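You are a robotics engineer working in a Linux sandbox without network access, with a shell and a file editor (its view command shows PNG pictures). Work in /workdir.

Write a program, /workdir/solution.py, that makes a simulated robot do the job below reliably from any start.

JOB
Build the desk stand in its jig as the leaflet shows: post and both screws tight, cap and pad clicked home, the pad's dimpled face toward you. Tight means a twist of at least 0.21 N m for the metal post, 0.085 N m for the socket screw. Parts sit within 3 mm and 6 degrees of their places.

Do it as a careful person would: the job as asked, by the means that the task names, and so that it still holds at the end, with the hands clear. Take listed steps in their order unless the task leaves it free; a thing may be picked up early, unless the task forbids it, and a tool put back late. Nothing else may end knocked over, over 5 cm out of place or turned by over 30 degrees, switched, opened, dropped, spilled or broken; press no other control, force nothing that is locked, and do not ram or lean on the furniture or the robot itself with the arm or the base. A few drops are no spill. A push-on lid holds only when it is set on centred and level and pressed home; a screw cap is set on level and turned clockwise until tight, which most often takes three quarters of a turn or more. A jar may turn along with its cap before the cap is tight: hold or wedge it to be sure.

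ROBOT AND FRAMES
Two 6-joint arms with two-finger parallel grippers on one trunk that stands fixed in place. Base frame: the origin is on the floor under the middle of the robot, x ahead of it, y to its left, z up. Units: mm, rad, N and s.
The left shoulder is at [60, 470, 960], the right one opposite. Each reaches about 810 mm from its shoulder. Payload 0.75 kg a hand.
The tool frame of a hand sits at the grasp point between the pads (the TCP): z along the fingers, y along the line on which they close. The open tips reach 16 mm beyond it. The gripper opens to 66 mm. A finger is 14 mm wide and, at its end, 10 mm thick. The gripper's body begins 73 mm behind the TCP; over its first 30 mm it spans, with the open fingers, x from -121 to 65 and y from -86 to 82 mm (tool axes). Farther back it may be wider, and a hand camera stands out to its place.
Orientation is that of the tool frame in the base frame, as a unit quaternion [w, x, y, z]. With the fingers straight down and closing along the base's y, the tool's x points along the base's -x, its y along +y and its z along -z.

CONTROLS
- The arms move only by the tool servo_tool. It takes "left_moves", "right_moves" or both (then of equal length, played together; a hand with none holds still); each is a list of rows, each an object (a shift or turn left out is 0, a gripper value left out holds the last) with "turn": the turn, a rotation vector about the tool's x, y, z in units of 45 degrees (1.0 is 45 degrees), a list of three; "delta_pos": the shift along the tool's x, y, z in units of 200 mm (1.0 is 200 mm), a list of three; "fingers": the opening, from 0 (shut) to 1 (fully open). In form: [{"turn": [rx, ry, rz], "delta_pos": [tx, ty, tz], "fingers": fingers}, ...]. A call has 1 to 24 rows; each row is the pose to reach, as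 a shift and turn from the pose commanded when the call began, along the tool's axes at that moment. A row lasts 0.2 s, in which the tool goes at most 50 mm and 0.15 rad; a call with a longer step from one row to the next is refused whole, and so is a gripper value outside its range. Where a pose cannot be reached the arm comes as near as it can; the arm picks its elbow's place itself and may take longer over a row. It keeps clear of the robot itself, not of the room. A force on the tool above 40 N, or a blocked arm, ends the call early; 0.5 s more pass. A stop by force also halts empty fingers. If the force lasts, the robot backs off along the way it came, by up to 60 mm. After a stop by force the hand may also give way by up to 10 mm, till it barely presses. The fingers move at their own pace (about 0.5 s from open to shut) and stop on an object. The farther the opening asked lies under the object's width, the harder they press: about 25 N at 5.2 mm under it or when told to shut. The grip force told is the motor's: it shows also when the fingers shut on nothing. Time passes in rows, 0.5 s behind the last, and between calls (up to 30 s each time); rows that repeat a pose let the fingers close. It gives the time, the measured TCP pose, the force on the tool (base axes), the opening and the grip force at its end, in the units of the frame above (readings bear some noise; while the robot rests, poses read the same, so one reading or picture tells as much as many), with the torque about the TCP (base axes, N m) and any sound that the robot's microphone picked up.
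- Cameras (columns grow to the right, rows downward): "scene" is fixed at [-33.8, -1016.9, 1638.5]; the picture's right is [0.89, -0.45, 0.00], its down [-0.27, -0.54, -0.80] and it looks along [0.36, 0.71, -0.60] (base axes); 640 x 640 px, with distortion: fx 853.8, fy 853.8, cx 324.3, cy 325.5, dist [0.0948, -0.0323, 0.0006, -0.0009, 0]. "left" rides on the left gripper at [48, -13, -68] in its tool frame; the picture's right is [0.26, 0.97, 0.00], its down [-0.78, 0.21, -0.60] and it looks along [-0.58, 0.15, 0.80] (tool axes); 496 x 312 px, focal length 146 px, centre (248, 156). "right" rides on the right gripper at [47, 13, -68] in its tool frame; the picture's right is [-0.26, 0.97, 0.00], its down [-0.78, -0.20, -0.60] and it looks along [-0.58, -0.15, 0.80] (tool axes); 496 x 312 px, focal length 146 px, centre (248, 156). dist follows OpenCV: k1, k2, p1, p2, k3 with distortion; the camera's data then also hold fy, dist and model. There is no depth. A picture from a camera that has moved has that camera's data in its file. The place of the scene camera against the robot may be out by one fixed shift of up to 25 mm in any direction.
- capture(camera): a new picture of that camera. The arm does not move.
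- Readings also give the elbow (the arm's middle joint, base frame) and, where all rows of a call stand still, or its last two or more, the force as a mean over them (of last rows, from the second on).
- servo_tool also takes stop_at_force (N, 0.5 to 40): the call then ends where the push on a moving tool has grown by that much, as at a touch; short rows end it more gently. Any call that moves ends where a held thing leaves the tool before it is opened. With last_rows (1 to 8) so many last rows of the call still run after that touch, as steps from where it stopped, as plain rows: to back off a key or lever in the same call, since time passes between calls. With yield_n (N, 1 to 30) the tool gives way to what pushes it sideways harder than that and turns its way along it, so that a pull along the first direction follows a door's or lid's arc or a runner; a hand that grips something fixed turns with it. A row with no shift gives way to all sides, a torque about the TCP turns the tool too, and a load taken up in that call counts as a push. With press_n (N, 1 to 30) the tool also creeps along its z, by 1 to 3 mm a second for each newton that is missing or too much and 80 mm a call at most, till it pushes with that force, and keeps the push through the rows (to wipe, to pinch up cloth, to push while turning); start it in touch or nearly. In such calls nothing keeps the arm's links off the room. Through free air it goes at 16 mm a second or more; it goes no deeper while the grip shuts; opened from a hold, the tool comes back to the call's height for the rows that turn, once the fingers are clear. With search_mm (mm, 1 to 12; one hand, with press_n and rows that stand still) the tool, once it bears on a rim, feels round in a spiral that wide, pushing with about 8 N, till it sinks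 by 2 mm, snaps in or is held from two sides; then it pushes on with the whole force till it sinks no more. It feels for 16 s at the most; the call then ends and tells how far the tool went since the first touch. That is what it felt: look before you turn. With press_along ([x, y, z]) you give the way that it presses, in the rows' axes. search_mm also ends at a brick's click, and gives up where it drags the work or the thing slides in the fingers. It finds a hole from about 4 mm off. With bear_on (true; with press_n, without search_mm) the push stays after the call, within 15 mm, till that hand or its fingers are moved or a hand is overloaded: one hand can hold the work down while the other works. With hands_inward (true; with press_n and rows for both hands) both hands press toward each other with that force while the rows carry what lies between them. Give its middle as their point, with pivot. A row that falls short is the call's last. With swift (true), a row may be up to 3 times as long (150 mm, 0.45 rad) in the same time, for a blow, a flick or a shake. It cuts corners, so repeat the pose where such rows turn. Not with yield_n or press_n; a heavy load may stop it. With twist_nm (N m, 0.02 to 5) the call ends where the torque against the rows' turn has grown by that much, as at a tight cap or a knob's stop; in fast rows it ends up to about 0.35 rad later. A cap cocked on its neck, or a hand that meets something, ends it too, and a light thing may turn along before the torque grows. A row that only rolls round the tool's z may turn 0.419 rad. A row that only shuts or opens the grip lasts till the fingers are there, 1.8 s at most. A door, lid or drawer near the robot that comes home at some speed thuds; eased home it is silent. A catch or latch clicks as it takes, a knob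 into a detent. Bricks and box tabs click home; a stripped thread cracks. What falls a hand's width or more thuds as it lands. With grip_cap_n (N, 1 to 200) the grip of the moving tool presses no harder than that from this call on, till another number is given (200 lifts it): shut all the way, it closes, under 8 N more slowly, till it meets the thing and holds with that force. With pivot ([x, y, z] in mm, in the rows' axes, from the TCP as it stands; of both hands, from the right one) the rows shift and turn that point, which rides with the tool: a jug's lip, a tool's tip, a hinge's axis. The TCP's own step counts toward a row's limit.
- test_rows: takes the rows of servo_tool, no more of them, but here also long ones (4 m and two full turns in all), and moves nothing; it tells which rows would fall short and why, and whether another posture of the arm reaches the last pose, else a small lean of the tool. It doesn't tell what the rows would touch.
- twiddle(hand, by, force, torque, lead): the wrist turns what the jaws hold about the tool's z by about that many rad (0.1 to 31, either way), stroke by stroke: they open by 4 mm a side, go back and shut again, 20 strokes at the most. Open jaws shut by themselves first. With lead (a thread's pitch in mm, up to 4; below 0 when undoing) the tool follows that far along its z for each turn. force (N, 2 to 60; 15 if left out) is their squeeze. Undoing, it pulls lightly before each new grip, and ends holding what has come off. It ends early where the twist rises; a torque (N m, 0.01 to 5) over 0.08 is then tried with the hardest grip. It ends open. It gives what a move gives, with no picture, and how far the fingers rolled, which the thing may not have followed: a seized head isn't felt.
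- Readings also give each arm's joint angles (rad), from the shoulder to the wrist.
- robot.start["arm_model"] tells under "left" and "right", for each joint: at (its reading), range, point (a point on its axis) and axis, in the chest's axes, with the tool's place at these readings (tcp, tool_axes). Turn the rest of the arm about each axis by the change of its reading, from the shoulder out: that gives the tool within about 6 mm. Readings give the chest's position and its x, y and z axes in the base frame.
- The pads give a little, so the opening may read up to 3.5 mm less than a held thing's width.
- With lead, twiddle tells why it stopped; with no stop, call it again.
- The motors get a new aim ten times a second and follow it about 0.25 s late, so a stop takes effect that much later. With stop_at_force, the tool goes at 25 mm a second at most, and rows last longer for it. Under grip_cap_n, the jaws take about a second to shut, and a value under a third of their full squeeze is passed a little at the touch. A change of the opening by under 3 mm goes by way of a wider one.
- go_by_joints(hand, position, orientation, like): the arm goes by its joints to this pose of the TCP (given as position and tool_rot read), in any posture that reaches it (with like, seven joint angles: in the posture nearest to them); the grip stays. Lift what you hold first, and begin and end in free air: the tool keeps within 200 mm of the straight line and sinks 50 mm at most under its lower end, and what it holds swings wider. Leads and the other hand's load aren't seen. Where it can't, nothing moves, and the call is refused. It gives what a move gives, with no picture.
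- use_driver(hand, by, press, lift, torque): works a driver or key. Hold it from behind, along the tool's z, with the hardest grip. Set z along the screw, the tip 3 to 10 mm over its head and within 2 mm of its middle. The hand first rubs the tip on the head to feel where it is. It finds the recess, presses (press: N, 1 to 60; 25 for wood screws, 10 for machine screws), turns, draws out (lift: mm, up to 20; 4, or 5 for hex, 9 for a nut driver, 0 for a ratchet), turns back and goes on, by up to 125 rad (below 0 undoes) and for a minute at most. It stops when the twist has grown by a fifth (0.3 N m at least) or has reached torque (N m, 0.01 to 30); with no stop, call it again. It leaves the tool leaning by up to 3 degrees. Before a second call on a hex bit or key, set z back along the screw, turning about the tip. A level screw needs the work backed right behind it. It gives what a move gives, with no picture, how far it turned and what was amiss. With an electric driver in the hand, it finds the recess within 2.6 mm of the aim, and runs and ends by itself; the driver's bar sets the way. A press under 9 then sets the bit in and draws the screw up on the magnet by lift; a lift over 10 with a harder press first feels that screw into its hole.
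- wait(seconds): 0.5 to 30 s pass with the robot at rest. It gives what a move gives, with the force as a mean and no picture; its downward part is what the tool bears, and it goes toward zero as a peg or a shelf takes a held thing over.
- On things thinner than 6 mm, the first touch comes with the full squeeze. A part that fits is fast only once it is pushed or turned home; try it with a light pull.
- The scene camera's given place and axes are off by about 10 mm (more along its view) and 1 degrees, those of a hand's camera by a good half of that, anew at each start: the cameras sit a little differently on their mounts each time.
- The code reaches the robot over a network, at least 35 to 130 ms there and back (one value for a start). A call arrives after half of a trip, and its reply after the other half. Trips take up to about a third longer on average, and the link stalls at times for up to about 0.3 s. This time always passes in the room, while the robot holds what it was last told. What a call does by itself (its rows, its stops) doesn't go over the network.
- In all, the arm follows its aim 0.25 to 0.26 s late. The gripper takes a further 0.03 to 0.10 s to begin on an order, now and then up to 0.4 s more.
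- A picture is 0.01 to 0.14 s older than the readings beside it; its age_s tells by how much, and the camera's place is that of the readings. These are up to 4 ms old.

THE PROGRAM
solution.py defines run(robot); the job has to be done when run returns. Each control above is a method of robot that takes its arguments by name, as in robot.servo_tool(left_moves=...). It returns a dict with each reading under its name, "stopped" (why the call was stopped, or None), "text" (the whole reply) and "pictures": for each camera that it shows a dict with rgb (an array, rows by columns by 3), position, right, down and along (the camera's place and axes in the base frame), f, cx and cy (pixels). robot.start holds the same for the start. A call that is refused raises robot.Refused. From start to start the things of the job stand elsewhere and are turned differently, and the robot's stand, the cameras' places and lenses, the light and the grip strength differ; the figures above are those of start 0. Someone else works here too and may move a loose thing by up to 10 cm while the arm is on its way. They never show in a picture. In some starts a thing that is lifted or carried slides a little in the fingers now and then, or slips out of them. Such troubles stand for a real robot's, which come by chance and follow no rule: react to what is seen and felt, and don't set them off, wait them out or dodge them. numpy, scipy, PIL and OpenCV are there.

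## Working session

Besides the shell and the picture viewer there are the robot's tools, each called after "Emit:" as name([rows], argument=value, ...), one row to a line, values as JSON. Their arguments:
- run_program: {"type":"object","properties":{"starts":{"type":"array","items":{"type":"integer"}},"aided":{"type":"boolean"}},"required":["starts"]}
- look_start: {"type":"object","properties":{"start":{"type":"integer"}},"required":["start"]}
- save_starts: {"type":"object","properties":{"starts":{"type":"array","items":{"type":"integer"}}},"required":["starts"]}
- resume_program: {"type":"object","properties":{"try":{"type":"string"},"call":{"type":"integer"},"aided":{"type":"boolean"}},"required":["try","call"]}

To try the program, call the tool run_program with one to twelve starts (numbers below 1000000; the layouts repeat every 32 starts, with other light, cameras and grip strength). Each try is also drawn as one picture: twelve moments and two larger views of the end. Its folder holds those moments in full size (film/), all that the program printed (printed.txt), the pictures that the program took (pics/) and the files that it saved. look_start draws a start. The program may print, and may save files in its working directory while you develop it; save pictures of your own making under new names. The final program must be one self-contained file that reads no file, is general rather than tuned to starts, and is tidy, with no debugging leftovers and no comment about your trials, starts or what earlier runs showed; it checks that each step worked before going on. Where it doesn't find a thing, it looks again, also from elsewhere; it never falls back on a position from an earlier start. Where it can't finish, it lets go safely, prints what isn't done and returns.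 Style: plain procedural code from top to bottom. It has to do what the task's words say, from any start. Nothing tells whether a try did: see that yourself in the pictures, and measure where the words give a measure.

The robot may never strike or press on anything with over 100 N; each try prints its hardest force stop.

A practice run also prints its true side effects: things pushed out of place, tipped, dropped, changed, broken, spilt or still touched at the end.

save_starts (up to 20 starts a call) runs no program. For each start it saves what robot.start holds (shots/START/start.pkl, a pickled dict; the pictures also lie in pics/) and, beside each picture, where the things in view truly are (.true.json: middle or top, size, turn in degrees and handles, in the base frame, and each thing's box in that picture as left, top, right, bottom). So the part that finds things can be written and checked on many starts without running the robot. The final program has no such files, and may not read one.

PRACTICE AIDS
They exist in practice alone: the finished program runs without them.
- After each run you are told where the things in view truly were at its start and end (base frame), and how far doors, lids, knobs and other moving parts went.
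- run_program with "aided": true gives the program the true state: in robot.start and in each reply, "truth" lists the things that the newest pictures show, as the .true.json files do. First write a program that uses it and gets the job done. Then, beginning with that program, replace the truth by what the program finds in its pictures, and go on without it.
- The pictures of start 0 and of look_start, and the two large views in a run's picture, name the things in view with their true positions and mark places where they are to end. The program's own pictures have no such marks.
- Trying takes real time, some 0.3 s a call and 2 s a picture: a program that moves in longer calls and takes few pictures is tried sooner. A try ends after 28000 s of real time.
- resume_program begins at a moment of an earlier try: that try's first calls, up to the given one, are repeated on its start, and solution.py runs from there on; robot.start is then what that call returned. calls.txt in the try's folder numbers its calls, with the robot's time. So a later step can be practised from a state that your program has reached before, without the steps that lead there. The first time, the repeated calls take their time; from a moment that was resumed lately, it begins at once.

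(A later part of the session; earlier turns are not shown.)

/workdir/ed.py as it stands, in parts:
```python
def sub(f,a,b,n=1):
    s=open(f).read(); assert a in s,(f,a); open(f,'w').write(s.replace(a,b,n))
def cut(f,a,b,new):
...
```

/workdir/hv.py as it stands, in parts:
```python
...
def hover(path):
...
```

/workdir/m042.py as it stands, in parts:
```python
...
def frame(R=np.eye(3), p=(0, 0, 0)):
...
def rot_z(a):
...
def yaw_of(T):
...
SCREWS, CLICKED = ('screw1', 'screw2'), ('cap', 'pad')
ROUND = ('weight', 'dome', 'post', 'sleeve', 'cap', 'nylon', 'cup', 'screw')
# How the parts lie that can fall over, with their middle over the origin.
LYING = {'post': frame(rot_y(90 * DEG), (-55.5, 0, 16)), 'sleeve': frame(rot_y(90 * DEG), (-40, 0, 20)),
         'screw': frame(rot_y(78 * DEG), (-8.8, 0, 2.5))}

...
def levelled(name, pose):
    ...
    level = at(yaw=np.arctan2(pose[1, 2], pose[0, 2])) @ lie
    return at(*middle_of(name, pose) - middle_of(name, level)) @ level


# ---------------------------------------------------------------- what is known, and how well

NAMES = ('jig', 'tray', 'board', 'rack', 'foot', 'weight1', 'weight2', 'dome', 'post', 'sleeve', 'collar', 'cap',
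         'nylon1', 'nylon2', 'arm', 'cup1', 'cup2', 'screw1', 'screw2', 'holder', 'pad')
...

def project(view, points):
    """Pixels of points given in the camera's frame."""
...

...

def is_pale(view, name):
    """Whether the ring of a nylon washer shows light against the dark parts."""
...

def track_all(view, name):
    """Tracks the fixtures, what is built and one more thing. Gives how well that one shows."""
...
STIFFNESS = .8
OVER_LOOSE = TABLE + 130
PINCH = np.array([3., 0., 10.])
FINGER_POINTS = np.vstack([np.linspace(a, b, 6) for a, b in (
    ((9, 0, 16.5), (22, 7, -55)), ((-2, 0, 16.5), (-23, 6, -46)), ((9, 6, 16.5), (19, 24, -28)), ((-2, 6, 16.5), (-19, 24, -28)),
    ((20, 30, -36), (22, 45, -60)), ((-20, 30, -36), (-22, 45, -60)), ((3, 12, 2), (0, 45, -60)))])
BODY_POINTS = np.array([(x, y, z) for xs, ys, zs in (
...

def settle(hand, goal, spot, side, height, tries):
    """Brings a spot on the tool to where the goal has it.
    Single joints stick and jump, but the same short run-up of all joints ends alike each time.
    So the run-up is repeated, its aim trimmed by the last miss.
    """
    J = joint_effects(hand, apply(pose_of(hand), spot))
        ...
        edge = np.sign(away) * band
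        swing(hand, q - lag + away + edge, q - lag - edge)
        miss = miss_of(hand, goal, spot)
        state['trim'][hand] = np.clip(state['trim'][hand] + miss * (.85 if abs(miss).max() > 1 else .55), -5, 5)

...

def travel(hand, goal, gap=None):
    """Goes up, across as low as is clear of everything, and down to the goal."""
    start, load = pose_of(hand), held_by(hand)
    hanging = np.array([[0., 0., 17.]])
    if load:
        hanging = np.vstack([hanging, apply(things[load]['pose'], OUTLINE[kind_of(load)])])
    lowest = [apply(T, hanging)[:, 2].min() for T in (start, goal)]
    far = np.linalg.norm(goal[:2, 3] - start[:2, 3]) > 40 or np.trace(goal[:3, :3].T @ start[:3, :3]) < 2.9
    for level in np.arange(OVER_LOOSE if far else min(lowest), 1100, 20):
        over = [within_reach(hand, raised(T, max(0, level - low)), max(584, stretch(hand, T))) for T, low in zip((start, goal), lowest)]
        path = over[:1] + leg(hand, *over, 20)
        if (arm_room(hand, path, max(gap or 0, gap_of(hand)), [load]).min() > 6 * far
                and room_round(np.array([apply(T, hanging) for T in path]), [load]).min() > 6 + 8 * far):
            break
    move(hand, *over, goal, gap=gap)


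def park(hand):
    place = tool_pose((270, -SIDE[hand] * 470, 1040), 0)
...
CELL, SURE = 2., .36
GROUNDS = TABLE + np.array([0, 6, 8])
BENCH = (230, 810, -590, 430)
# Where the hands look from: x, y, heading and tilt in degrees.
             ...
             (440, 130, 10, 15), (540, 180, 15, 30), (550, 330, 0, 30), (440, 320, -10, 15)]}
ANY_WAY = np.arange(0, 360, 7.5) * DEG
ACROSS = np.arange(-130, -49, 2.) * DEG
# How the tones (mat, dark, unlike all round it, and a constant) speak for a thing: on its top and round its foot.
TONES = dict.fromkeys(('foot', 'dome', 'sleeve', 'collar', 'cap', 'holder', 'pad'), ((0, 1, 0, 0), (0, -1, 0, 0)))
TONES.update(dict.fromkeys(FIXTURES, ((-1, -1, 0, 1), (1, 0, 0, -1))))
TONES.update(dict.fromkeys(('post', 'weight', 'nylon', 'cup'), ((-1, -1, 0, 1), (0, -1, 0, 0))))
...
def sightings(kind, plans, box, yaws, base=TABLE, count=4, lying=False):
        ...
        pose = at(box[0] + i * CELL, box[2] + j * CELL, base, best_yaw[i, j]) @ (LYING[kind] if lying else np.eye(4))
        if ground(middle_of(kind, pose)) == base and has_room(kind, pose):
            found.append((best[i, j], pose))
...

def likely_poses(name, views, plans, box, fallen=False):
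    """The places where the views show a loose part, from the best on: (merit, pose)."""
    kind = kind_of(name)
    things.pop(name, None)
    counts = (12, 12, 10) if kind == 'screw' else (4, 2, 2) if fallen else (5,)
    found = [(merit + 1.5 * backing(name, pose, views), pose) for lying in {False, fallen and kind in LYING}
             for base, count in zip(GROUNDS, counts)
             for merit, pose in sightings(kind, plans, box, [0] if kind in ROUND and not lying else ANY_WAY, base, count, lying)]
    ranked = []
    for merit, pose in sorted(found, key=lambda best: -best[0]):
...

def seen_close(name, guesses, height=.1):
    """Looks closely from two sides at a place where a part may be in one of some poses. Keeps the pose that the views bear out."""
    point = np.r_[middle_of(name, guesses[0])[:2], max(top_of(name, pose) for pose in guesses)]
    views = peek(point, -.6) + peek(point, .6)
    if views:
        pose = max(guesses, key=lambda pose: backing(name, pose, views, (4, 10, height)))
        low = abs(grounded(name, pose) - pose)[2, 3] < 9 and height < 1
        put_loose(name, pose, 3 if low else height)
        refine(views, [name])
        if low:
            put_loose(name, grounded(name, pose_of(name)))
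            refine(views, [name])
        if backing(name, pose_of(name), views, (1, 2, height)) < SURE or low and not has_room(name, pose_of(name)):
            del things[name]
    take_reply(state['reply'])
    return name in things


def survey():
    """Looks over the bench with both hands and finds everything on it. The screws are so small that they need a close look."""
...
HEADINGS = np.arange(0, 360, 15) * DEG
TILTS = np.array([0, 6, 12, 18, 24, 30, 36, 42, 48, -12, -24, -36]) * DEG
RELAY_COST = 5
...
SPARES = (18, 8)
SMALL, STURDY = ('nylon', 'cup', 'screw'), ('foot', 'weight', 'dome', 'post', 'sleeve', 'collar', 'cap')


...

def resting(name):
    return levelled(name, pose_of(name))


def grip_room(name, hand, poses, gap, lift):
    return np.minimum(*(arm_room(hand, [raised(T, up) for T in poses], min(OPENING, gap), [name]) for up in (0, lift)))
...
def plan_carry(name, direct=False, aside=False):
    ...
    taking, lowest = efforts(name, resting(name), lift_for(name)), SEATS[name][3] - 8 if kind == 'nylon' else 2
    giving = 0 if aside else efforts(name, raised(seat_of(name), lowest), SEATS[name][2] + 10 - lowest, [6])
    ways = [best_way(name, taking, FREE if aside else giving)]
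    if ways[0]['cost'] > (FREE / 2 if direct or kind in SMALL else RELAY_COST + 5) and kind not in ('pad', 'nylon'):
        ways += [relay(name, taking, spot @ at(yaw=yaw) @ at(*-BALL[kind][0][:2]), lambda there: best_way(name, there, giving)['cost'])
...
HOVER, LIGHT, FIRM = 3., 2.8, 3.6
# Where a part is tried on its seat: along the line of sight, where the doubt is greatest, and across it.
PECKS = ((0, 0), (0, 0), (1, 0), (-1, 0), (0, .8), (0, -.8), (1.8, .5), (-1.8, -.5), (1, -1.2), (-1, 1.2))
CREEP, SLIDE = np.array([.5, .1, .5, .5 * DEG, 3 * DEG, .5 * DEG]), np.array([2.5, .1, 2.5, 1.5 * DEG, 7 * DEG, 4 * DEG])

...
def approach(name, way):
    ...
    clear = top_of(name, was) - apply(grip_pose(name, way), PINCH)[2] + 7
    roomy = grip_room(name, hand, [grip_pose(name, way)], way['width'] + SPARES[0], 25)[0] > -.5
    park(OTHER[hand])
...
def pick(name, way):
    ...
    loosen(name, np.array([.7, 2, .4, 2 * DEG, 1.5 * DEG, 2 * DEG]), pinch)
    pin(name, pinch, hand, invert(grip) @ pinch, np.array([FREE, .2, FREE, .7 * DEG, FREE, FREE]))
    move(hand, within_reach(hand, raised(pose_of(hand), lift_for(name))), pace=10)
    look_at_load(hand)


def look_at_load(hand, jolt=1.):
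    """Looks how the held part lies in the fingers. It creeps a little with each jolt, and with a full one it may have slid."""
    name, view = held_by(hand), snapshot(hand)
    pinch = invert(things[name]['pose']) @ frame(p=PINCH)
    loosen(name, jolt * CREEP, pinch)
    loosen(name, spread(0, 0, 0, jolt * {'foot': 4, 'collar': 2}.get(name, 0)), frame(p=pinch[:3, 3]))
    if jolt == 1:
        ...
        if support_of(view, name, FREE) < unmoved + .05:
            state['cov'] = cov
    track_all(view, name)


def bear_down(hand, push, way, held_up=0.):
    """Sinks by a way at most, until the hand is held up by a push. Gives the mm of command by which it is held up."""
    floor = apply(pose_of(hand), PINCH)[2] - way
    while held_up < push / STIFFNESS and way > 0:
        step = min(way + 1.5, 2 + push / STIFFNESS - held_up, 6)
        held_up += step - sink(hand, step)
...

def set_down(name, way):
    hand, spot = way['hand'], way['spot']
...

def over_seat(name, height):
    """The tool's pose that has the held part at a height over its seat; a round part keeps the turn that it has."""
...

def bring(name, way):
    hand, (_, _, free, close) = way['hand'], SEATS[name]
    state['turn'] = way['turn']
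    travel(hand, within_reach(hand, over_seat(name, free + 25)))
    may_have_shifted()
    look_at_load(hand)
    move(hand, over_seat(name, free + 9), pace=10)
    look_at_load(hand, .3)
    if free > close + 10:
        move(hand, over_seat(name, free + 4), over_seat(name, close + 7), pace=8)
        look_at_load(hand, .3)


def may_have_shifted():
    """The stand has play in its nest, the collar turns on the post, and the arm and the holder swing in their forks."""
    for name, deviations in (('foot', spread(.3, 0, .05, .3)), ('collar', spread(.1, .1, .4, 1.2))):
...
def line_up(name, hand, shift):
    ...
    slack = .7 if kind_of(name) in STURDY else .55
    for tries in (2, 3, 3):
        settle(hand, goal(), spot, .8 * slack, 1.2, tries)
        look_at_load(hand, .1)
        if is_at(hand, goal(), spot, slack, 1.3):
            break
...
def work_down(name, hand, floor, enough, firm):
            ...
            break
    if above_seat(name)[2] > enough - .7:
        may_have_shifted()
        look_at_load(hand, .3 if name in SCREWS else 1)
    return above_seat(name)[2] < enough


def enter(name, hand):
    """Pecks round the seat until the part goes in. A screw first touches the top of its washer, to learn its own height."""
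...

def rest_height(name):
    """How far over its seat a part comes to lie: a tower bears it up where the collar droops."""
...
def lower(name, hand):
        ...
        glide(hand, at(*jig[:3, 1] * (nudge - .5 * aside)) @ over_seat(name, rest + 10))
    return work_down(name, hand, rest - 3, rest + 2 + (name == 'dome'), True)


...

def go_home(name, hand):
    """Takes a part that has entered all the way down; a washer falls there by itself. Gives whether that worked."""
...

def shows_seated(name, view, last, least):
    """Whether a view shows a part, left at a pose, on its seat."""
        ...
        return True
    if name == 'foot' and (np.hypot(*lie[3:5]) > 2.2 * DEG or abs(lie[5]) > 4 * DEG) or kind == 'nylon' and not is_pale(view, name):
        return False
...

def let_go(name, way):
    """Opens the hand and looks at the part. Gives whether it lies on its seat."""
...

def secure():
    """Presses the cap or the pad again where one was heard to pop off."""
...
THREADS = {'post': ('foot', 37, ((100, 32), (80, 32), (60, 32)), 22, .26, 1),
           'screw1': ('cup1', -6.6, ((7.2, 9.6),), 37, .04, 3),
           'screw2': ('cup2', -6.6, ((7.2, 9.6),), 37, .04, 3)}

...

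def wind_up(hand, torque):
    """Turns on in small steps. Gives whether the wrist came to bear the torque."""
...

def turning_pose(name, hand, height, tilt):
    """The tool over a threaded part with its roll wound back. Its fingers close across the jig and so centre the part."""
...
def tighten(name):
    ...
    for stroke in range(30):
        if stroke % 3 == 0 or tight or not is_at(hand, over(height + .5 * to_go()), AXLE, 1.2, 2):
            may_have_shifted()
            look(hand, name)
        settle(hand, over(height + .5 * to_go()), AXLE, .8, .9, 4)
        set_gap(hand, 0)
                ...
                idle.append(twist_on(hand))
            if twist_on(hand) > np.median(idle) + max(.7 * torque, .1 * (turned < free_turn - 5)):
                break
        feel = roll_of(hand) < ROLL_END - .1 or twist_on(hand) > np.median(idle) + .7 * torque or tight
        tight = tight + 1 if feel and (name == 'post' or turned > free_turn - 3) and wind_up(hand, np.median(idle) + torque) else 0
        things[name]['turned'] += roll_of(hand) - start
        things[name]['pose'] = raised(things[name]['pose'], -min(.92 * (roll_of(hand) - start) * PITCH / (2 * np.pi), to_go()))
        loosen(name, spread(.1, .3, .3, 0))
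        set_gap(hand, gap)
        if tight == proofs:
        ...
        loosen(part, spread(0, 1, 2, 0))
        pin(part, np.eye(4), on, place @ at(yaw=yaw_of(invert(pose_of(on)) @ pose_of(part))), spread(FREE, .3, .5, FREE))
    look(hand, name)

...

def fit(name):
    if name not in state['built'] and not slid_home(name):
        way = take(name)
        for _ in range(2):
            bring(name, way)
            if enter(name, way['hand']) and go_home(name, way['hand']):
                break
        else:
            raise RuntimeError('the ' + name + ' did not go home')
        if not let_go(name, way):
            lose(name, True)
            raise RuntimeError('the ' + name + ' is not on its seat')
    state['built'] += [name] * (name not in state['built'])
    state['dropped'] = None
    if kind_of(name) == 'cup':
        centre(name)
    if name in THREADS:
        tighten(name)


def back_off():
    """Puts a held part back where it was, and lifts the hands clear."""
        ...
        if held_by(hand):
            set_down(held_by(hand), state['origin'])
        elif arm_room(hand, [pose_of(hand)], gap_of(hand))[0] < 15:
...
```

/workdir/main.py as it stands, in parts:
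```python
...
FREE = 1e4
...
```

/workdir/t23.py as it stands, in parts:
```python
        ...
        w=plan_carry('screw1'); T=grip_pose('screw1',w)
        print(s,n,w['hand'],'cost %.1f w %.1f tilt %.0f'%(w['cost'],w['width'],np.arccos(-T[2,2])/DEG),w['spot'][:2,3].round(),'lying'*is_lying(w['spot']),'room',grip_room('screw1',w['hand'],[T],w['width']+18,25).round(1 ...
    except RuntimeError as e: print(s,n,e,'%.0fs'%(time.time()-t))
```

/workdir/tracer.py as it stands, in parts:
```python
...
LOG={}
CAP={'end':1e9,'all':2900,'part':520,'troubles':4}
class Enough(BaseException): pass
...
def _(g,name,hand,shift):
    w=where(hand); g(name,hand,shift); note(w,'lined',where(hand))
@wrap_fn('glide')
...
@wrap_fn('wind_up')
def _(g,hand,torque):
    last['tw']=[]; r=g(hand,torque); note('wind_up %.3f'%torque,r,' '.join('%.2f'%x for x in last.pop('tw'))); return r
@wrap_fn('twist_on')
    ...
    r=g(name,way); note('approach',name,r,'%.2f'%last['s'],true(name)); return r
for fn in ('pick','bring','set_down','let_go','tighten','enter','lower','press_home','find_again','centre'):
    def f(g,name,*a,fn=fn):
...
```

```bash
cd /workdir && cat > e1.py <<'EOF'
from ed import *
# ---- motion
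sub(m,"OVER_LOOSE = TABLE + 130\n","OVER_LOOSE, LOW_CARRY = TABLE + 130, TABLE + 40\n")
sub(m,"((9, 6, 16.5), (19, 24, -28)), ((-2, 6, 16.5), (-19, 24, -28)),\n","((9, 9, 16.5), (19, 24, -28)), ((-2, 9, 16.5), (-19, 24, -28)),\n")
sub(m,"def settle(hand, goal, spot, side, height, tries):","def settle(hand, goal, spot, side, height, tries, play=0):")
sub(m,"""    So the run-up is repeated, its aim trimmed by the last miss.
""","""    So the run-up is repeated, its aim trimmed by the last miss. It also leaves the same play in the joints.
""")
sub(m,"""        swing(hand, q - lag + away + edge, q - lag - edge)
""","""        swing(hand, q - lag + away + edge, q - lag - edge)
        state['errors'][hand][6:12] = play
""")
cut(m,"def travel(","def park(",'''def travel(hand, goal, gap=None):
    """Goes up, across as low as is clear of everything, and down to the goal. A load is carried low and slowly."""
    start, load = pose_of(hand), held_by(hand)
    hanging = np.array([[0., 0., 17.]])
    if load:
        hanging = np.vstack([hanging, apply(things[load]['pose'], OUTLINE[kind_of(load)])])
    lowest = [apply(T, hanging)[:, 2].min() for T in (start, goal)]
    far = np.linalg.norm(goal[:2, 3] - start[:2, 3]) > 40 or np.trace(goal[:3, :3].T @ start[:3, :3]) < 2.9
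    for level in np.arange(min(lowest) if not far else LOW_CARRY if load else OVER_LOOSE, 1100, 15):
        over = [within_reach(hand, raised(T, max(0, level - low)), max(584, stretch(hand, T))) for T, low in zip((start, goal), lowest)]
        path, margin = over[:1] + leg(hand, *over, 20), far * (6 if level >= OVER_LOOSE else 14)
        if (arm_room(hand, path, max(gap or 0, gap_of(hand)), [load]).min() > margin
                and room_round(np.array([apply(T, hanging) for T in path]), [load]).min() > margin + 7):
            break
    move(hand, *over, goal, pace=25 if load else 40, gap=gap)


''')
# ---- sight
cut(v,"def is_pale(","def track_all(",'''def has_its_tone(view, name):
    """Whether a ring on a part that could be mistaken for what lies under it shows as light or as dark as it should."""
    if kind_of(name) not in RINGS:
        return True
    radius, height, light = RINGS[kind_of(name)]
    greys = greys_at(view, name, np.array([apply(at(yaw=turn), np.array([radius, 0, height])) for turn in ANY_WAY]))
    right = (greys[np.isfinite(greys)] > .45 * np.percentile(view['rgb'].mean(2)[view['free']], 90)) == light
    return right.sum() > .7 * len(right)


''')
sub(v,"def project(view, points):","""ANY_WAY = np.arange(0, 360, 7.5) * DEG
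RINGS = {'nylon': (8.8, 2, True), 'dome': (23, 24, False)}


def project(view, points):""")
sub(f,"ANY_WAY = np.arange(0, 360, 7.5) * DEG\n","")
# ---- finding
sub(f,"GROUNDS = TABLE + np.array([0, 6, 8])\n","GROUNDS, PERCHES = TABLE + np.array([0, 6, 8]), TABLE + np.array([4, 12, 18])\n")
sub(f,"if ground(middle_of(kind, pose)) == base and has_room(kind, pose):","if (ground(middle_of(kind, pose)) == base or base in PERCHES) and has_room(kind, pose):")
cut(f,"def likely_poses(","    ranked = []",'''def likely_poses(name, views, plans, box, fallen=False):
    """The places where the views show a loose part, from the best on: (merit, pose). A fallen one may be perched on something."""
    kind = kind_of(name)
    things.pop(name, None)
    counts = (12, 12, 10) if kind == 'screw' else (5,) if not fallen else (4, 2, 2) if kind in SMALL else (4, 2, 2, 2, 2, 2)
    found = [(merit + 1.5 * backing(name, pose, views, (2.5, 5, 4 if base in PERCHES else .1)), pose)
             for lying in {False, fallen and kind in LYING} for base, count in zip([*GROUNDS, *PERCHES], counts)
             for merit, pose in sightings(kind, plans, box, [0] if kind in ROUND and not lying else ANY_WAY, base, count, lying)]
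''')
cut(f,"def seen_close(","def survey(",'''def seen_close(name, guesses, height=.1):
    """Looks closely from two sides at a place where a part may be in one of some poses. Keeps the pose that the views bear out."""
    point = np.r_[middle_of(name, guesses[0])[:2], max(top_of(name, pose) for pose in guesses)]
    views, small = peek(point, -.6) + peek(point, .6), kind_of(name) in SMALL
    if views:
        pose = max(guesses, key=lambda pose: backing(name, pose, views, (4, 10, height)))
        put_loose(name, pose, height if height > 1 else 3 if small else 5)
        refine(views, [name])
        pose, flat = pose_of(name), grounded(name, pose_of(name))
        if height < 1 and abs(flat - pose)[2, 3] < (12 if small else 3.5) and (small or lean_of(name, pose) < ASKEW):
            put_loose(name, flat)
            refine(views, [name])
        if backing(name, pose_of(name), views, (1, 2, height)) < SURE or height < 1 and not has_room(name, pose_of(name)):
            del things[name]
    take_reply(state['reply'])
    return name in things


''')
sub(g,"ROUND = ('weight', 'dome', 'post', 'sleeve', 'cap', 'nylon', 'cup', 'screw')\n","""ROUND = ('weight', 'dome', 'post', 'sleeve', 'cap', 'nylon', 'cup', 'screw')
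SMALL, STURDY = ('nylon', 'cup', 'screw'), ('foot', 'weight', 'dome', 'post', 'sleeve', 'collar', 'cap')
ASKEW = 5 * DEG
""")
sub(g,"""    return at(*middle_of(name, pose) - middle_of(name, level)) @ level
""","""    return at(*middle_of(name, pose) - middle_of(name, level)) @ level


def lean_of(name, pose):
    return np.arccos(min(1, pose[:3, 2] @ levelled(name, pose)[:3, 2]))
""")
# ---- handling
sub(h,"SMALL, STURDY = ('nylon', 'cup', 'screw'), ('foot', 'weight', 'dome', 'post', 'sleeve', 'collar', 'cap')\n","")
sub(h,"42, 48, -12","42, 48, 55, 62, -12")
sub(h,"""def resting(name):
    return levelled(name, pose_of(name))
""","""def resting(name):
    \"\"\"How a part lies: level, unless it is clearly askew.\"\"\"
    pose = pose_of(name)
    return pose if lean_of(name, pose) > ASKEW and kind_of(name) not in SMALL and name not in state['built'] else levelled(name, pose)
""")
sub(h,"SEATS[name][2] + 10 - lowest, [6])","SEATS[name][2] + 10 - lowest, [7])")
cut(h,"# Where a part is tried on its seat","CREEP, SLIDE",'''# Where a part is tried on its seat, round by round: strides along the line of sight, where the doubt is greatest, and across it.
PECKS = (((0, 0), (0, 0), (1, 0), (-1, 0)),
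         ((0, 0), (.5, .8), (-.5, -.8), (-.5, .8), (.5, -.8)),
         ((0, 0), (2, 0), (-2, 0), (1.5, .8), (-1.5, -.8), (1.5, -.8), (-1.5, .8), (0, 1.6), (0, -1.6)))
STRIDES = {'screw': 1, 'pad': 1.7}
''')
sub(h,"way['width'] + SPARES[0], 25)[0] > -.5","way['width'] + SPARES[0], 25)[0] > 1.5")
sub(h,"""np.array([FREE, .2, FREE, .7 * DEG, FREE, FREE]))
""","""np.array([FREE, .2, FREE, .7 * DEG, FREE, FREE]))
    if kind_of(name) == 'nylon':
        loosen(name, spread(0, 0, 7, 0))
""")
sub(h,'''    """Looks how the held part lies in the fingers. It creeps a little with each jolt, and with a full one it may have slid."""
''','''    """Looks how the held part lies in the fingers. It creeps a little with each jolt, and with a full one it may have slid.

    Gives whether it shows about as well as at first.
    """
''')
sub(h,"""            state['cov'] = cov
    track_all(view, name)
""","""            state['cov'] = cov
    support = track_all(view, name)
    return support > max(.25, .6 * things[name].setdefault('support', support))


def watch_load(hand, jolt=1.):
    if not look_at_load(hand, jolt) and held_by(hand) in ('collar', *FORKS):
        raise RuntimeError('the ' + held_by(hand) + ' has swung round in the fingers')
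""")
cut(h,"def set_down(","def over_seat(",'''def set_down(name, way, detour=0):
    """Puts the held part on its spot. The pad has to find the slots of its rack."""
    hand, spot, clear = way['hand'], way['spot'], lift_for(name) - 22

    def over(height):
        return within_reach(hand, raised(spot, height) @ at(yaw=way['turn']) @ invert(things[name]['pose']))

    travel(hand, over(lift_for(name) + detour))
    look_at_load(hand)
    for aside in (0, 1.5, -1.5, 3, -3) if name == 'pad' else (0,):
        move(hand, over(clear + 5), pace=10)
        settle(hand, over(clear) @ at(y=aside), PINCH, 1 if name == 'pad' else 3, 1.5, 3)
        bear_down(hand, LIGHT, 12)
        if pose_of(name)[2, 3] < spot[2, 3] + clear - 7:
            glide(hand, over(1) @ at(y=aside))
            break
    flat = levelled(name, pose_of(name))
    put_loose(name, raised(flat, spot[2, 3] - flat[2, 3]))
    open_and_rise(hand, way['width'])
    look(hand, name)


''')
cut(h,"def bring(","def may_have_shifted(",'''def bring(name, way):
    hand, (_, _, free, close) = way['hand'], SEATS[name]
    state.update(turn=way['turn'], play=0)
    travel(hand, within_reach(hand, over_seat(name, free + 25)))
    if name != 'pad':
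        may_have_shifted()
    watch_load(hand)
    move(hand, over_seat(name, free + 9), pace=10)
    watch_load(hand, .3)
    if free > close + 10:
        move(hand, over_seat(name, free + 4), over_seat(name, close + 7), pace=8)
        watch_load(hand, .3)


''')
sub(h,"""    for tries in (2, 3, 3):
        settle(hand, goal(), spot, .8 * slack, 1.2, tries)
        look_at_load(hand, .1)
""","""    for tries in (2, 3, 3, 3):
        settle(hand, goal(), spot, .8 * slack, 1.2, tries, state['play'])
        watch_load(hand, .1)
        state['play'] = state['errors'][hand][6:12].copy()
""")
sub(h,"""    if above_seat(name)[2] > enough - .7:
        may_have_shifted()
        look_at_load""","""    if above_seat(name)[2] > enough - .7:
        if firm or name in SCREWS:
            may_have_shifted()
        look_at_load""")
cut(h,"def enter(","def rest_height(",'''def enter(name, hand, pecks):
    """Pecks round the seat until the part goes in. A screw first touches the top of its washer, to learn its own height."""
    base, _, _, close = SEATS[name]
    inside = 1.5 if name == 'foot' else close - 3
    sight = seat_of(name)[:3, 3] - locate_camera(hand)[0][:3, 3]
    axes = rot_z(np.arctan2(sight[1], sight[0]))[:, :2]
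    if name in SCREWS:
        line_up(name, hand, axes @ (0, 5))
        bear_down(hand, FIRM, 12)
        pin(name, np.eye(4), base, at(z=SHAPES['cup'][0][4]), spread(FREE, .2, FREE, FREE))
    for shift in pecks:
        line_up(name, hand, STRIDES.get(kind_of(name), 1.3) * axes @ shift)
        if work_down(name, hand, inside - .8, inside, kind_of(name) in STURDY):
            return True
        if name != 'foot':
            inside = max(inside, min(above_seat(name)[2], close + .5) - 2.6)
    return False


''')
sub(h,"    return work_down(name, hand, rest - 3, rest + 2 + (name == 'dome'), True)\n",
"    return work_down(name, hand, rest - 3, rest + 2 + (name == 'dome'), True) or name not in ('post', *FORKS) and above_seat(name)[2] < 8\n")
cut(h,"def go_home(","def shows_seated(",'''def insert(name, way):
    """Takes the held part onto its seat. A washer is only started on its pin, since it would flip if it were pushed."""
    hand = way['hand']
    for pecks in PECKS * 2 if name == 'pad' else PECKS[:2] if name in FORKS else PECKS:
        bring(name, way)
        if kind_of(name) in ('nylon', 'cup'):
            line_up(name, hand, 0)
            return bear_down(hand, LIGHT, above_seat(name)[2] - SEATS[name][3] + (2.3 if kind_of(name) == 'nylon' else 4.5))
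        if enter(name, hand, pecks):
            if name in SCREWS:
                return feed(hand)
            if (press_home if name in CLICKED else lower)(name, hand):
                return
    raise RuntimeError('the ' + name + ' did not go home')


''')
sub(h," or kind == 'nylon' and not is_pale(view, name):"," or not has_its_tone(view, name):")
cut(h,"def let_go(","def secure(",'''def tamp(name, way):
    """Rubs with the fingertips, astride the pin, on a washer that may hang on top of it, so that it drops."""
    hand, tips = way['hand'], PINCH + [0, 0, 6.5]
    top = seat_of(name) @ at(z=SEATS[name][3], yaw=way['turn']) @ frame(way['grip'][:3, :3]) @ frame(p=-tips)
    move(hand, raised(top, 13), pace=10, gap=16)
    down = joint_effects(hand, apply(pose_of(hand), tips))[:3, 1]
    settle(hand, at(*7 * down / down[2]) @ top, tips, .8, 1.2, 3)
    held_up = bear_down(hand, LIGHT, 12)
    for sway in (4, 7):
        if miss_of(hand, top, tips)[2] < 4:
            held_up -= wiggle(hand, sway, 0)
            held_up = bear_down(hand, LIGHT, 5 - miss_of(hand, top, tips)[2], held_up)
    open_and_rise(hand, way['width'])


def let_go(name, way):
    """Opens the hand and looks at the part. Gives whether it lies on its seat."""
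    hand, last = way['hand'], pose_of(name)
    hand_over(name, None)
    open_and_rise(hand, way['width'])
    if kind_of(name) == 'nylon' and not shows_seated(name, snapshot(hand), last, .3):
        tamp(name, way)
    return is_seated(name, hand, last)


def centre(name, point, slack):
    """Shifts a part that has a point beside its place, by shutting the fingers round that place."""
    for _ in range(3):
        off = (apply(resting(name), point) - apply(seat_of(name), point)) * [1, 1, 0]
        size = np.linalg.norm(off)
        if size < slack:
            break
        grips, widths, _ = grips_on(name)
        closing = (resting(name) @ grips)[..., :3, 1]
        unfit = 12 * (1 - (closing @ off / size) ** 2) + FREE * (np.array(widths) > 30)[:, None]
        way = cheapest(name, [best_way(name, efforts(name, resting(name)) + unfit)])
        approach(name, way)
        shift = at(*-off * min(1, 5 / size))
        grasp(name, dict(way, grip=invert(resting(name)) @ shift @ resting(name) @ way['grip']))
        open_and_rise(way['hand'], way['width'])
        is_seated(name, way['hand'], resting(name) @ at(yaw=min(1, 5 / size) * wrap(yaw_of(seat_of(name)) - yaw_of(pose_of(name)))))


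def bed(name, base, place, lean):
    """Tells the filter that a part lies flat on its base."""
    pin(name, np.eye(4), base, place @ at(yaw=yaw_of(invert(pose_of(base)) @ pose_of(name))), spread(FREE, .35, lean, FREE))


''')
# ---- tightening
sub(h,"37, .04, 3),\n","37, .06, 4),\n"); sub(h,"37, .04, 3)}","37, .06, 4)}")
cut(h,"def wind_up(","def turning_pose(",'''def wind_up(hand, torque, faceted):
    """Turns on in small steps. Gives whether the wrist came to bear the torque: steadily, or at the corners of a faceted head."""
    aim, borne, enough = at_ease(hand), [0, 0, 0, twist_on(hand) * faceted], False
    while len(borne) < 8 or not enough and len(borne) < (14 if faceted else 11):
        aim = aim + SIDE[hand] * (6 if faceted else 4.5) * DEG * ROLL
        steer(hand, [aim])
        borne.append(twist_on(hand))
        enough = np.mean(sorted(borne)[-2:] if faceted else borne[-4:]) >= torque
    relax(hand)
    return enough


''')
sub(h,"""        if stroke % 3 == 0 or tight or not is_at(hand, over(height + .5 * to_go()), AXLE, 1.2, 2):
            may_have_shifted()
            look""","""        if stroke % 3 == 0 or tight or not is_at(hand, over(height + .5 * to_go()), AXLE, 1.2, 2):
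            if things[name]['turned'] < free_turn + 5:
                may_have_shifted()
            look""")
sub(h,"max(.7 * torque, .1 * (turned","max(.6 * torque, .1 * (turned")
sub(h,"""twist_on(hand) > np.median(idle) + .7 * torque or tight
        tight = tight + 1 if feel and (name == 'post' or turned > free_turn - 3) and wind_up(hand, np.median(idle) + torque) else 0
""","""twist_on(hand) > np.median(idle) + .6 * torque or turned > free_turn
        if feel and (name == 'post' or turned > free_turn - 3):
            tight += wind_up(hand, np.median(idle) + torque, name in SCREWS)
""")
sub(h,"        loosen(name, spread(.1, .3, .3, 0))\n","        loosen(name, spread(.1, .3, .3, 0) * (turned < free_turn))\n")
sub(h,"""        pin(part, np.eye(4), on, place @ at(yaw=yaw_of(invert(pose_of(on)) @ pose_of(part))), spread(FREE, .3, .5, FREE))
""","""        bed(part, on, place)
""")
sub(h,"def bed(name, base, place, lean):","def bed(name, base, place):"); sub(h,"spread(FREE, .35, lean, FREE)","spread(FREE, .35, .5, FREE)")
# ---- job
cut(j,"def fit(","def back_off(",'''def fit(name):
    if name not in state['built'] and not slid_home(name):
        if name == 'arm':
            centre('collar', SEATS['arm'][1][:3, 3], 2.5)
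        way = take(name)
        insert(name, way)
        if not let_go(name, way):
            lose(name, True)
            raise RuntimeError('the ' + name + ' is not on its seat')
    state['built'] += [name] * (name not in state['built'])
    state['dropped'] = None
    if kind_of(name) == 'cup':
        centre(name, np.zeros(3), 1)
        bed(name, *SEATS[name][:2])
    if name in THREADS:
        tighten(name)


''')
sub(j,"set_down(held_by(hand), state['origin'])","set_down(held_by(hand), state['origin'], 80)")
# ---- tracer
sub('tracer.py',"def _(g,hand,torque):\n    last['tw']=[]; r=g(hand,torque)","def _(g,hand,torque,*a):\n    last['tw']=[]; r=g(hand,torque,*a)")
sub('tracer.py',"note(w,'lined',where(hand))","note(w,'lined',where(hand),'play',f1(state['play']/DEG*10))")
sub('tracer.py',"'find_again','centre'):","'find_again','centre','tamp'):")
sub('tracer.py',"'troubles':4}","'troubles':6}")
EOF
python e1.py && python build.py && grep -n "no grip" -B12 runs/042_start22/trace.txt | cut -c1-200 | head -40; cat build.py
```

```text
502-[1102]   look r 
503-[1104]   look r 
504-[1106]   look r 
505-[1108]   look r 
506-[1110]   look r 
507-[1112]   look r 
508-[1114]   look r 
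509-[1116]   look r 
510-[1119]   look l 
511-[1121]   look l 
512-[1121] seen_close nylon2 True [540.  90. 750.] 71 72  est[539  89 750] err(5.4 7.2 0.0) tilt 180
513-[1121] find_again nylon2   est[539  89 750] err(5.4 7.2 0.0) tilt 180
514:[1121] !! Trouble: no grip reaches the nylon2
515:[1121] !! Trouble: no grip reaches the nylon2
import glob,sys
src=''.join(open(f).read() for f in sorted(glob.glob('/workdir/src/p*.py')))
open('/workdir/main.py','w').write(src.rstrip()+'\n')
```

```bash
cd /workdir && for s in 22 23 24 27 28 29 31; do echo S$s; grep -h "wind_up 0.[01]" runs/042_start$s/trace.txt | cut -c1-100 | head -30 | awk '{$2="";printf "%s | ", $0} END{print ""}'; done; for s in 24 27 28; do grep -h "stroke" runs/042_start$s/trace.txt | awk '{for(i=1;i<=NF;i++) if($i=="M") printf "%s ", $(i+1)} END{print ""}'; done
```

```text
S22

S23
[1065]  0.062 True 0.12 0.06 0.05 0.10 | [1078]  0.062 True 0.13 0.17 0.12 0.11 | [1094]  0.062 False 0.01 0.00 -0.02 -0.05 -0.02 0.03 0.11 | [1110]  0.062 False 0.07 0.08 -0.03 0.01 -0.01 -0.02 0.07 | [1126]  0.062 False 0.08 0.04 0.03 -0.05 -0.03 -0.02 0.06 | [1142]  0.062 False 0.10 -0.02 -0.03 -0.07 -0.06 -0.10 0.02 | [1158]  0.062 False 0.08 0.07 0.04 0.01 -0.02 -0.02 0.05 | [1174]  0.062 False 0.10 0.06 0.02 0.03 -0.00 -0.06 -0.02 | [1190]  0.062 False 0.06 0.04 0.05 0.02 -0.03 -0.09 0.02 | [1206]  0.062 False 0.06 0.05 0.08 0.00 -0.04 -0.06 -0.01 | [1243]  0.070 False 0.10 0.07 0.07 0.04 -0.00 -0.05 0.05 | [1259]  0.070 False 0.07 -0.00 -0.03 -0.03 -0.06 -0.10 0.03 | [1275]  0.070 False 0.09 -0.01 -0.04 -0.06 -0.05 -0.10 -0.02 | [1301]  0.070 False 0.06 0.08 0.06 -0.03 -0.01 -0.02 -0.06 | 
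S24
[1167]  0.060 True 0.12 0.10 0.12 0.12 | [1183]  0.060 False 0.08 0.09 0.03 0.02 -0.00 -0.04 -0.01 | [1202]  0.060 True 0.12 0.13 0.09 0.05 | [1221]  0.060 True 0.19 0.12 0.09 0.07 | [1234]  0.060 True 0.20 0.15 0.12 0.10 | [1573]  0.070 True 0.06 0.11 0.10 0.08 | [1586]  0.070 True 0.07 0.11 0.16 0.14 | [1599]  0.070 True 0.08 0.08 0.14 0.11 | 
S27
[1010]  0.070 True 0.11 0.11 0.14 0.10 | [1027]  0.070 True 0.21 0.18 0.13 0.15 | [1043]  0.070 True 0.13 0.07 0.04 0.05 | [1425]  0.040 True 0.12 0.07 0.04 0.11 | [1438]  0.040 True 0.13 0.15 0.11 0.13 | [1451]  0.040 True 0.15 0.13 0.11 0.09 | 
S28
[1119]  0.070 True 0.06 0.06 0.09 0.12 | [1132]  0.070 True 0.14 0.16 0.10 0.12 | [1148]  0.070 True 0.16 0.18 0.15 0.12 | [1462]  0.060 True 0.03 0.05 0.07 0.10 | [1473]  0.060 True 0.15 0.17 0.18 0.17 | [1486]  0.060 True 0.15 0.12 0.18 0.16 | 
S29

S31

0.06 0.05 0.04 0.08 0.05 0.04 0.05 0.03 0.05 0.03 0.01 0.03 0.47 -0.03 0.02 0.00 0.02 0.03 0.01 0.01 0.01 0.00 0.10 0.02 0.04 0.08 0.07 0.16 0.20 0.20 0.01 0.04 0.01 0.04 0.01 0.03 0.03 0.06 0.05 0.08 0.04 0.06 0.13 0.09 
-0.01 0.05 0.03 0.05 0.01 -0.00 0.00 0.00 0.00 0.05 -0.02 0.25 0.05 0.06 0.05 0.05 0.00 0.03 0.00 0.02 0.02 -0.05 -0.04 0.12 -0.01 0.18 0.12 0.02 0.02 -0.02 0.03 -0.02 -0.06 -0.03 -0.04 0.00 -0.00 0.00 0.01 0.05 0.13 0.19 
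0.01 0.05 0.01 0.05 0.03 0.06 0.02 0.02 0.03 0.05 0.06 0.10 0.53 0.04 -0.00 0.01 0.05 0.00 0.08 -0.00 0.04 0.08 0.03 0.06 0.06 0.11 0.13 0.00 0.03 -0.02 0.03 0.03 0.01 -0.02 0.02 0.02 0.02 0.01 0.09 0.03 0.13 0.11 
```

```bash
cd /workdir && cat > t26.py <<'EOF'
from hv import *
import time
# plan tests
s,t,n=pickle.load(open('runs/042_start26/ck_post.pkl','rb')); state.update(s); things.update(t)
def show(name):
    t=time.time()
    try:
        w=plan_carry(name); T=grip_pose(name,w)
        print(name,w['hand'],'cost %.1f w %.1f tilt %.0f'%(w['cost'],w['width'],np.arccos(-T[2,2])/DEG),None if w['spot'] is None else w['spot'][:2,3].round(),'room',grip_room(name,w['hand'],[T],w['width']+18,25).round(1),'%.0fs'%(time.time()-t))
    except RuntimeError as e: print(name,e,'%.0fs'%(time.time()-t))
show('sleeve')
s,t,n=pickle.load(open('runs/042_start22/ck_cup1.pkl','rb')); state.clear(); things.clear(); state.update(s); things.update(t)
put_loose('nylon2',at(539,89,750)); show('nylon2')
tk=efforts('nylon2',resting('nylon2')); gv=efforts('nylon2',raised(seat_of('nylon2'),11),18,[7])
print(tk.min(2).round()); print(gv.min(2).round()); print(grips_on('nylon2')[2].min(1).round())
print({k:pose_of(k)[:3,3].round() for k in things})
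# tone
for f in sorted(glob.glob('runs/042_start*/ck_dome.pkl')+glob.glob('runs/042_start*/ck_weight2.pkl')):
    v,T=hover(f)
    if 'weight2' in f: put('dome','foot',at(z=4),spread(.1,.1,.1,0))
    g=greys_at(v,'dome',np.array([apply(at(yaw=turn), np.array([23, 0, 24])) for turn in ANY_WAY])); g=g[np.isfinite(g)]
    print(f[5:],has_its_tone(v,'dome'),len(g),(np.percentile(g,[10,50,70,90])/np.percentile(v['rgb'].mean(2)[v['free']], 90)).round(2))
EOF
python t26.py
```

```text
sleeve left cost 10.7 w 40.0 tilt 55 [335. 195.] room [26.] 2s
nylon2 no grip reaches the nylon2 1s
[[10000. 10000. 10000. 10000. 10000. 10000. 10000. 10000. 10000. 10000. 10000. 10000. 10000. 10000. 10000. 10000.     4.     3.     3.     2.     3.     4. 10000.
  10000. 10000.     4.     3. 10000.]
 [10000. 10000. 10000. 10000. 10000. 10000. 10000. 10000. 10000. 10000. 10000. 10000. 10000. 10000. 10000. 10000. 10000. 10000. 10000. 10000. 10000. 10000. 10000.
  10000. 10000. 10000. 10000. 10000.]]
[[10000. 10000. 10000. 10000. 10000. 10000. 10000. 10000. 10000.     4.     3. 10000. 10000. 10000. 10000. 10000. 10000. 10000. 10000. 10000. 10000. 10000. 10000.
      3.     2. 10000. 10000. 10000.]
 [    1.     1.     1.     1.     1.     1.     2.     2.     2.     4.     5.     1.     2.     2.     1.     1.     1.     1.     1.     1.     1.     1.     2.
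      3.     4.     1.     2.     2.]]
[ 0.  0.  0.  0.  1.  1.  2.  2.  3.  4.  5.  0.  1.  2. 20. 20. 20. 20. 21. 21. 22. 22. 23. 24. 25. 20. 21. 22.]
{'jig': array([421., -40., 750.]), 'tray': array([529., 185., 750.]), 'board': array([590., -53., 750.]), 'rack': array([ 606., -390.,  750.]), 'pad': array([ 605., -391.,  759.]), 'weight1': array([422., -39., 762.]), 'nylon1': array([420., -90., 887.]), 'cup1': array([421., -90., 903.]), 'weight2': array([422., -39., 768.]), 'nylon2': array([539.,  89., 750.]), 'cup2': array([593., -75., 766.]), 'dome': array([422., -39., 762.]), 'foot': array([422., -39., 758.]), 'sleeve': array([422., -39., 794.]), 'post': array([422., -39., 795.]), 'collar': array([422., -39., 877.]), 'cap': array([421., -39., 898.]), 'arm': array([420., -90., 890.]), 'holder': array([ 370., -423.,  750.]), 'screw1': array([ 521., -150.,  750.]), 'screw2': array([ 505., -104.,  750.])}
042_start22/ck_dome.pkl True 30 [0.14 0.17 0.21 0.29]
042_start22/ck_weight2.pkl False 29 [0.24 0.72 1.03 1.24]
042_start23/ck_dome.pkl False 40 [0.54 0.95 1.16 1.2 ]
042_start23/ck_weight2.pkl False 32 [0.47 0.65 1.04 1.14]
042_start24/ck_dome.pkl True 31 [0.14 0.17 0.19 0.25]
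042_start24/ck_weight2.pkl False 29 [0.22 0.75 1.07 1.08]
042_start26/ck_dome.pkl True 32 [0.13 0.16 0.23 0.36]
042_start26/ck_weight2.pkl False 30 [0.36 0.73 1.33 1.39]
042_start27/ck_dome.pkl True 48 [0.14 0.19 0.21 0.31]
042_start27/ck_weight2.pkl False 29 [0.2  0.75 1.02 1.06]
042_start28/ck_dome.pkl True 48 [0.17 0.21 0.25 0.31]
042_start28/ck_weight2.pkl False 29 [0.37 0.79 1.1  1.11]
042_start29/ck_dome.pkl True 38 [0.15 0.22 0.33 0.43]
042_start29/ck_weight2.pkl False 33 [0.46 0.67 0.96 1.21]
042_start31/ck_dome.pkl True 35 [0.16 0.23 0.31 0.39]
042_start31/ck_weight2.pkl False 33 [0.47 0.86 1.03 1.27]
```

```bash
cd /workdir && python - <<'EOF'
from ed import *
sub(h," and kind not in ('pad', 'nylon'):"," and name != 'pad':")
EOF
python build.py; ls runs/*/ck_survey.pkl | awk -F/ '{print $2}' | tr '\n' ' '; du -sh runs; df -h . | tail -1; grep -h stroke runs/042_start23/trace.txt | tail -28 | cut -c1-150
```

```text
008_start0 008_start1 008_start10 008_start11 008_start2 008_start3 008_start4 008_start5 008_start6 008_start7 008_start8 008_start9 010_start0 040_start12 040_start13 040_start14 040_start15 040_start16 040_start17 040_start18 040_start19 040_start20 040_start21 042_start22 042_start23 042_start24 042_start25 042_start26 042_start27 042_start28 042_start29 042_start30 042_start31 3.8G	runs
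/dev/vda        252G  5.7G   76G   7% /
[427] stroke 0.77 gap 30.7 F 32 d(0.4 -0.4 0.3) z 857.4 M 0.23 [('met', [364, 55, 851], 0, -17)]
[948] stroke 2.89 gap 9.1 F 32 d(1.0 -1.6 -1.2) z 912.2 M 0.01 [('arm', [366, 35, 892], 4, -86), ('met', [365, 56, 850], 0, -29), ('soc', [368, 4, 910
[961] stroke 2.88 gap 8.5 F 32 d(0.6 -1.3 -0.4) z 913.6 M -0.02 [('arm', [367, 35, 892], 4, -85), ('met', [365, 56, 850], 0, -29), ('soc', [369, 4, 91
[972] stroke 2.90 gap 8.2 F 32 d(0.3 -1.2 -0.4) z 911.0 M 0.02 [('arm', [367, 35, 892], 4, -85), ('met', [365, 56, 850], 0, -29), ('soc', [370, 4, 909
[980] stroke 2.89 gap 8.5 F 32 d(0.7 -1.4 -1.0) z 911.6 M -0.01 [('arm', [367, 35, 892], 4, -86), ('met', [365, 56, 850], 0, -29), ('soc', [368, 4, 90
[988] stroke 2.89 gap 8.8 F 32 d(1.5 -1.2 -1.4) z 911.4 M -0.02 [('arm', [366, 35, 892], 4, -87), ('met', [365, 56, 850], 0, -29), ('soc', [368, 4, 90
[996] stroke 2.88 gap 8.9 F 32 d(0.9 -1.3 -1.1) z 911.7 M 0.01 [('arm', [366, 35, 892], 4, -87), ('met', [365, 56, 850], 0, -29), ('soc', [367, 4, 908
[1004] stroke 2.89 gap 8.1 F 32 d(0.3 -1.0 -0.9) z 911.4 M 0.02 [('arm', [366, 35, 892], 4, -87), ('met', [365, 56, 850], 0, -29), ('soc', [367, 4, 90
[1011] stroke 2.89 gap 8.3 F 32 d(1.1 -1.8 -0.6) z 909.9 M 0.04 [('arm', [367, 35, 892], 4, -86), ('met', [365, 56, 850], 0, -29), ('soc', [369, 4, 90
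[1019] stroke 2.88 gap 8.2 F 32 d(-0.4 -1.0 -0.2) z 911.2 M -0.00 [('arm', [366, 35, 892], 4, -87), ('met', [365, 56, 850], 0, -29), ('soc', [367, 4, 
[1027] stroke 2.89 gap 8.3 F 32 d(1.4 -1.0 -0.5) z 910.1 M 0.02 [('arm', [366, 35, 892], 3, -88), ('met', [365, 56, 850], 0, -29), ('soc', [368, 5, 90
[1038] stroke 2.89 gap 7.8 F 32 d(0.1 -0.7 0.1) z 911.4 M 0.05 [('arm', [366, 35, 892], 2, -89), ('met', [365, 56, 850], 0, -29), ('soc', [366, 5, 907
[1052] stroke 2.88 gap 7.7 F 32 d(-0.0 -0.1 -0.0) z 911.5 M 0.03 [('arm', [365, 35, 892], 1, -91), ('met', [365, 56, 850], 0, -29), ('soc', [364, 5, 9
[1060] stroke 2.33 gap 8.6 F 32 d(-0.2 0.8 0.1) z 911.1 M 0.07 [('arm', [365, 34, 892], 0, -91), ('met', [365, 55, 850], 0, -29), ('soc', [364, 5, 908
[1073] stroke 0.79 gap 7.8 F 32 d(-0.5 0.3 -0.4) z 911.8 M 0.17 [('arm', [365, 35, 892], 0, -91), ('met', [365, 56, 850], 0, -29), ('soc', [365, 6, 90
[1086] stroke 0.78 gap 8.6 F 32 d(-0.2 0.6 0.0) z 911.9 M 0.08 [('arm', [365, 35, 892], 1, -92), ('met', [365, 55, 850], 0, -29), ('soc', [364, 5, 908
[1102] stroke 0.78 gap 8.4 F 32 d(-0.7 0.7 0.0) z 911.9 M 0.11 [('arm', [365, 35, 892], 0, -92), ('met', [366, 55, 850], 0, -29), ('soc', [364, 6, 908
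[1118] stroke 0.79 gap 8.6 F 32 d(-0.3 0.3 0.2) z 912.3 M 0.09 [('arm', [365, 35, 892], 1, -92), ('met', [366, 55, 850], 0, -29), ('soc', [365, 6, 908
[1134] stroke 0.78 gap 8.5 F 32 d(-0.3 1.0 -0.1) z 912.8 M 0.15 [('arm', [365, 35, 892], 1, -92), ('met', [365, 55, 850], 0, -29), ('soc', [364, 6, 90
[1150] stroke 0.78 gap 8.8 F 32 d(-0.6 1.1 -0.3) z 912.8 M 0.10 [('arm', [365, 36, 892], 1, -92), ('met', [365, 56, 850], 0, -29), ('soc', [365, 6, 90
[1166] stroke 0.79 gap 8.6 F 32 d(-0.4 0.9 -0.1) z 912.6 M 0.11 [('arm', [365, 35, 892], 1, -92), ('met', [365, 56, 850], 0, -29), ('soc', [365, 6, 90
[1182] stroke 0.78 gap 8.7 F 32 d(0.2 1.1 0.3) z 912.9 M 0.11 [('arm', [365, 35, 892], 0, -92), ('met', [365, 56, 850], 0, -29), ('soc', [364, 6, 908]
[1198] stroke 0.78 gap 8.7 F 33 d(-0.2 0.6 -0.5) z 913.2 M 0.12 [('arm', [365, 35, 892], 1, -92), ('met', [365, 55, 850], 0, -29), ('soc', [364, 6, 90
[1235] stroke 0.78 gap 8.4 F 32 d(0.1 1.3 -0.0) z 912.4 M 0.12 [('arm', [365, 35, 892], 0, -92), ('met', [365, 56, 850], 0, -29), ('soc', [364, 6, 908
[1251] stroke 0.78 gap 8.5 F 32 d(-0.0 0.4 0.0) z 913.5 M 0.12 [('arm', [365, 35, 892], 0, -92), ('met', [365, 56, 850], 0, -29), ('soc', [364, 6, 908
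[1267] stroke 0.78 gap 8.9 F 32 d(0.1 0.7 0.1) z 913.3 M 0.08 [('arm', [365, 36, 892], 0, -92), ('met', [365, 56, 850], 0, -29), ('soc', [364, 6, 908]
[1292] stroke 0.79 gap 8.6 F 32 d(0.1 0.2 -0.9) z 914.5 M 0.04 [('arm', [365, 35, 892], 1, -91), ('met', [365, 56, 850], 0, -29), ('soc', [365, 6, 908
[1293] stroke 0.78 gap 7.9 F 32 d(-1.0 -0.1 -0.3) z 913.6 M 0.11 [('arm', [365, 35, 892], 0, -91), ('met', [365, 56, 850], 0, -29), ('soc', [364, 6, 9
```

```bash
cd /workdir && ls /tmp/sv_* | tr '\n' ' '; cat > t27.py <<'EOF'
from hv import *
import time,sys
def load(S):
    state.clear(); things.clear()
    for p in [f'runs/042_start{S}/ck_survey.pkl',f'runs/040_start{S}/ck_survey.pkl',f'/tmp/sv_039_start{S}.pkl']:
        if os.path.exists(p):
            d=pickle.load(open(p,'rb')); state.update(d[0]); things.update(d[1]); return True
for S in map(int,sys.argv[1:]):
    if not load(S): print(S,'none'); continue
    out=[]; t=time.time()
    for name in SEATS:
        if name not in things: out.append(name+':?'); put_loose(name,at(2000,0,750))
        else:
            s=''
            try:
                for attempt in range(4):
                    w=plan_carry(name,attempt>2); T=grip_pose(name,w)
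                    s+='%s%.0f/%.0f'%(w['hand'][0],w['cost'],np.arccos(-T[2,2])/DEG)
                    if w['spot'] is None: break
                    s+='>'; put_loose(name,w['spot']@at(yaw=w['turn']))
            except RuntimeError as e: s+='FAIL'
            if '>' in s or 'FAIL' in s or w['cost']>11: out.append(name+':'+s)
        put(name,SEATS[name][0],invert(pose_of(SEATS[name][0]))@seat_of(name),spread(.1,.1,.1,.1)); state['built'].append(name)
    print(S,' '.join(out),'%.0fs'%(time.time()-t),flush=True)
EOF
(python t27.py $(seq 0 2 31) > /tmp/p0.txt 2>&1 &) ; timeout 560 python t27.py $(seq 1 2 31) > /tmp/p1.txt 2>&1; sleep 5; sort -n /tmp/p0.txt /tmp/p1.txt
```

```text
/tmp/sv_039_start0.pkl /tmp/sv_039_start1.pkl /tmp/sv_039_start10.pkl /tmp/sv_039_start11.pkl /tmp/sv_039_start2.pkl /tmp/sv_039_start3.pkl /tmp/sv_039_start4.pkl /tmp/sv_039_start5.pkl /tmp/sv_039_start6.pkl /tmp/sv_039_start7.pkl /tmp/sv_039_start8.pkl /tmp/sv_039_start9.pkl /tmp/sv_040_start12.pkl /tmp/sv_040_start13.pkl /tmp/sv_040_start14.pkl /tmp/sv_040_start15.pkl /tmp/sv_040_start16.pkl /tmp/sv_040_start17.pkl /tmp/sv_040_start18.pkl /tmp/sv_040_start19.pkl /tmp/sv_040_start20.pkl /tmp/sv_040_start21.pkl 0 nylon2:r27/36 screw2:l15/55 10s
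1 collar:r34/18 23s
2 screw2:FAIL 16s
3 arm:r11/0>r3/0 screw2:l7/18>r2/0 32s
4 screw2:l11/48 14s
5 arm:r11/6>r2/12 screw2:l12/48 26s
6 nylon2:r29/36 screw1:FAIL 12s
7  11s
8 arm:r11/24>r2/12 screw2:FAIL 30s
9 arm:r12/42>r2/12 25s
10 nylon2:l24/55 screw2:r19/55 13s
11  10s
12 holder:FAIL 23s
13 screw1:FAIL holder:FAIL 18s
14 screw1:FAIL screw2:l14/55 12s
15 holder:FAIL 17s
16  12s
17  11s
18 screw1:l13/55 holder:FAIL 18s
19 foot:l11/24>l4/24 screw1:FAIL 24s
20  11s
21 collar:r43/42 screw2:FAIL 16s
22 nylon2:l35/55 10s
23  14s
24 collar:r14/18>l4/24 25s
25 screw2:r16/48 12s
26 sleeve:l11/55>l2/24 nylon2:r11/36 14s
27 screw2:l7/12>r1/0 14s
28  12s
29  12s
30 nylon2:r31/36 holder:FAIL screw2:l21/55 17s
31 screw1:FAIL screw2:FAIL 15s
```

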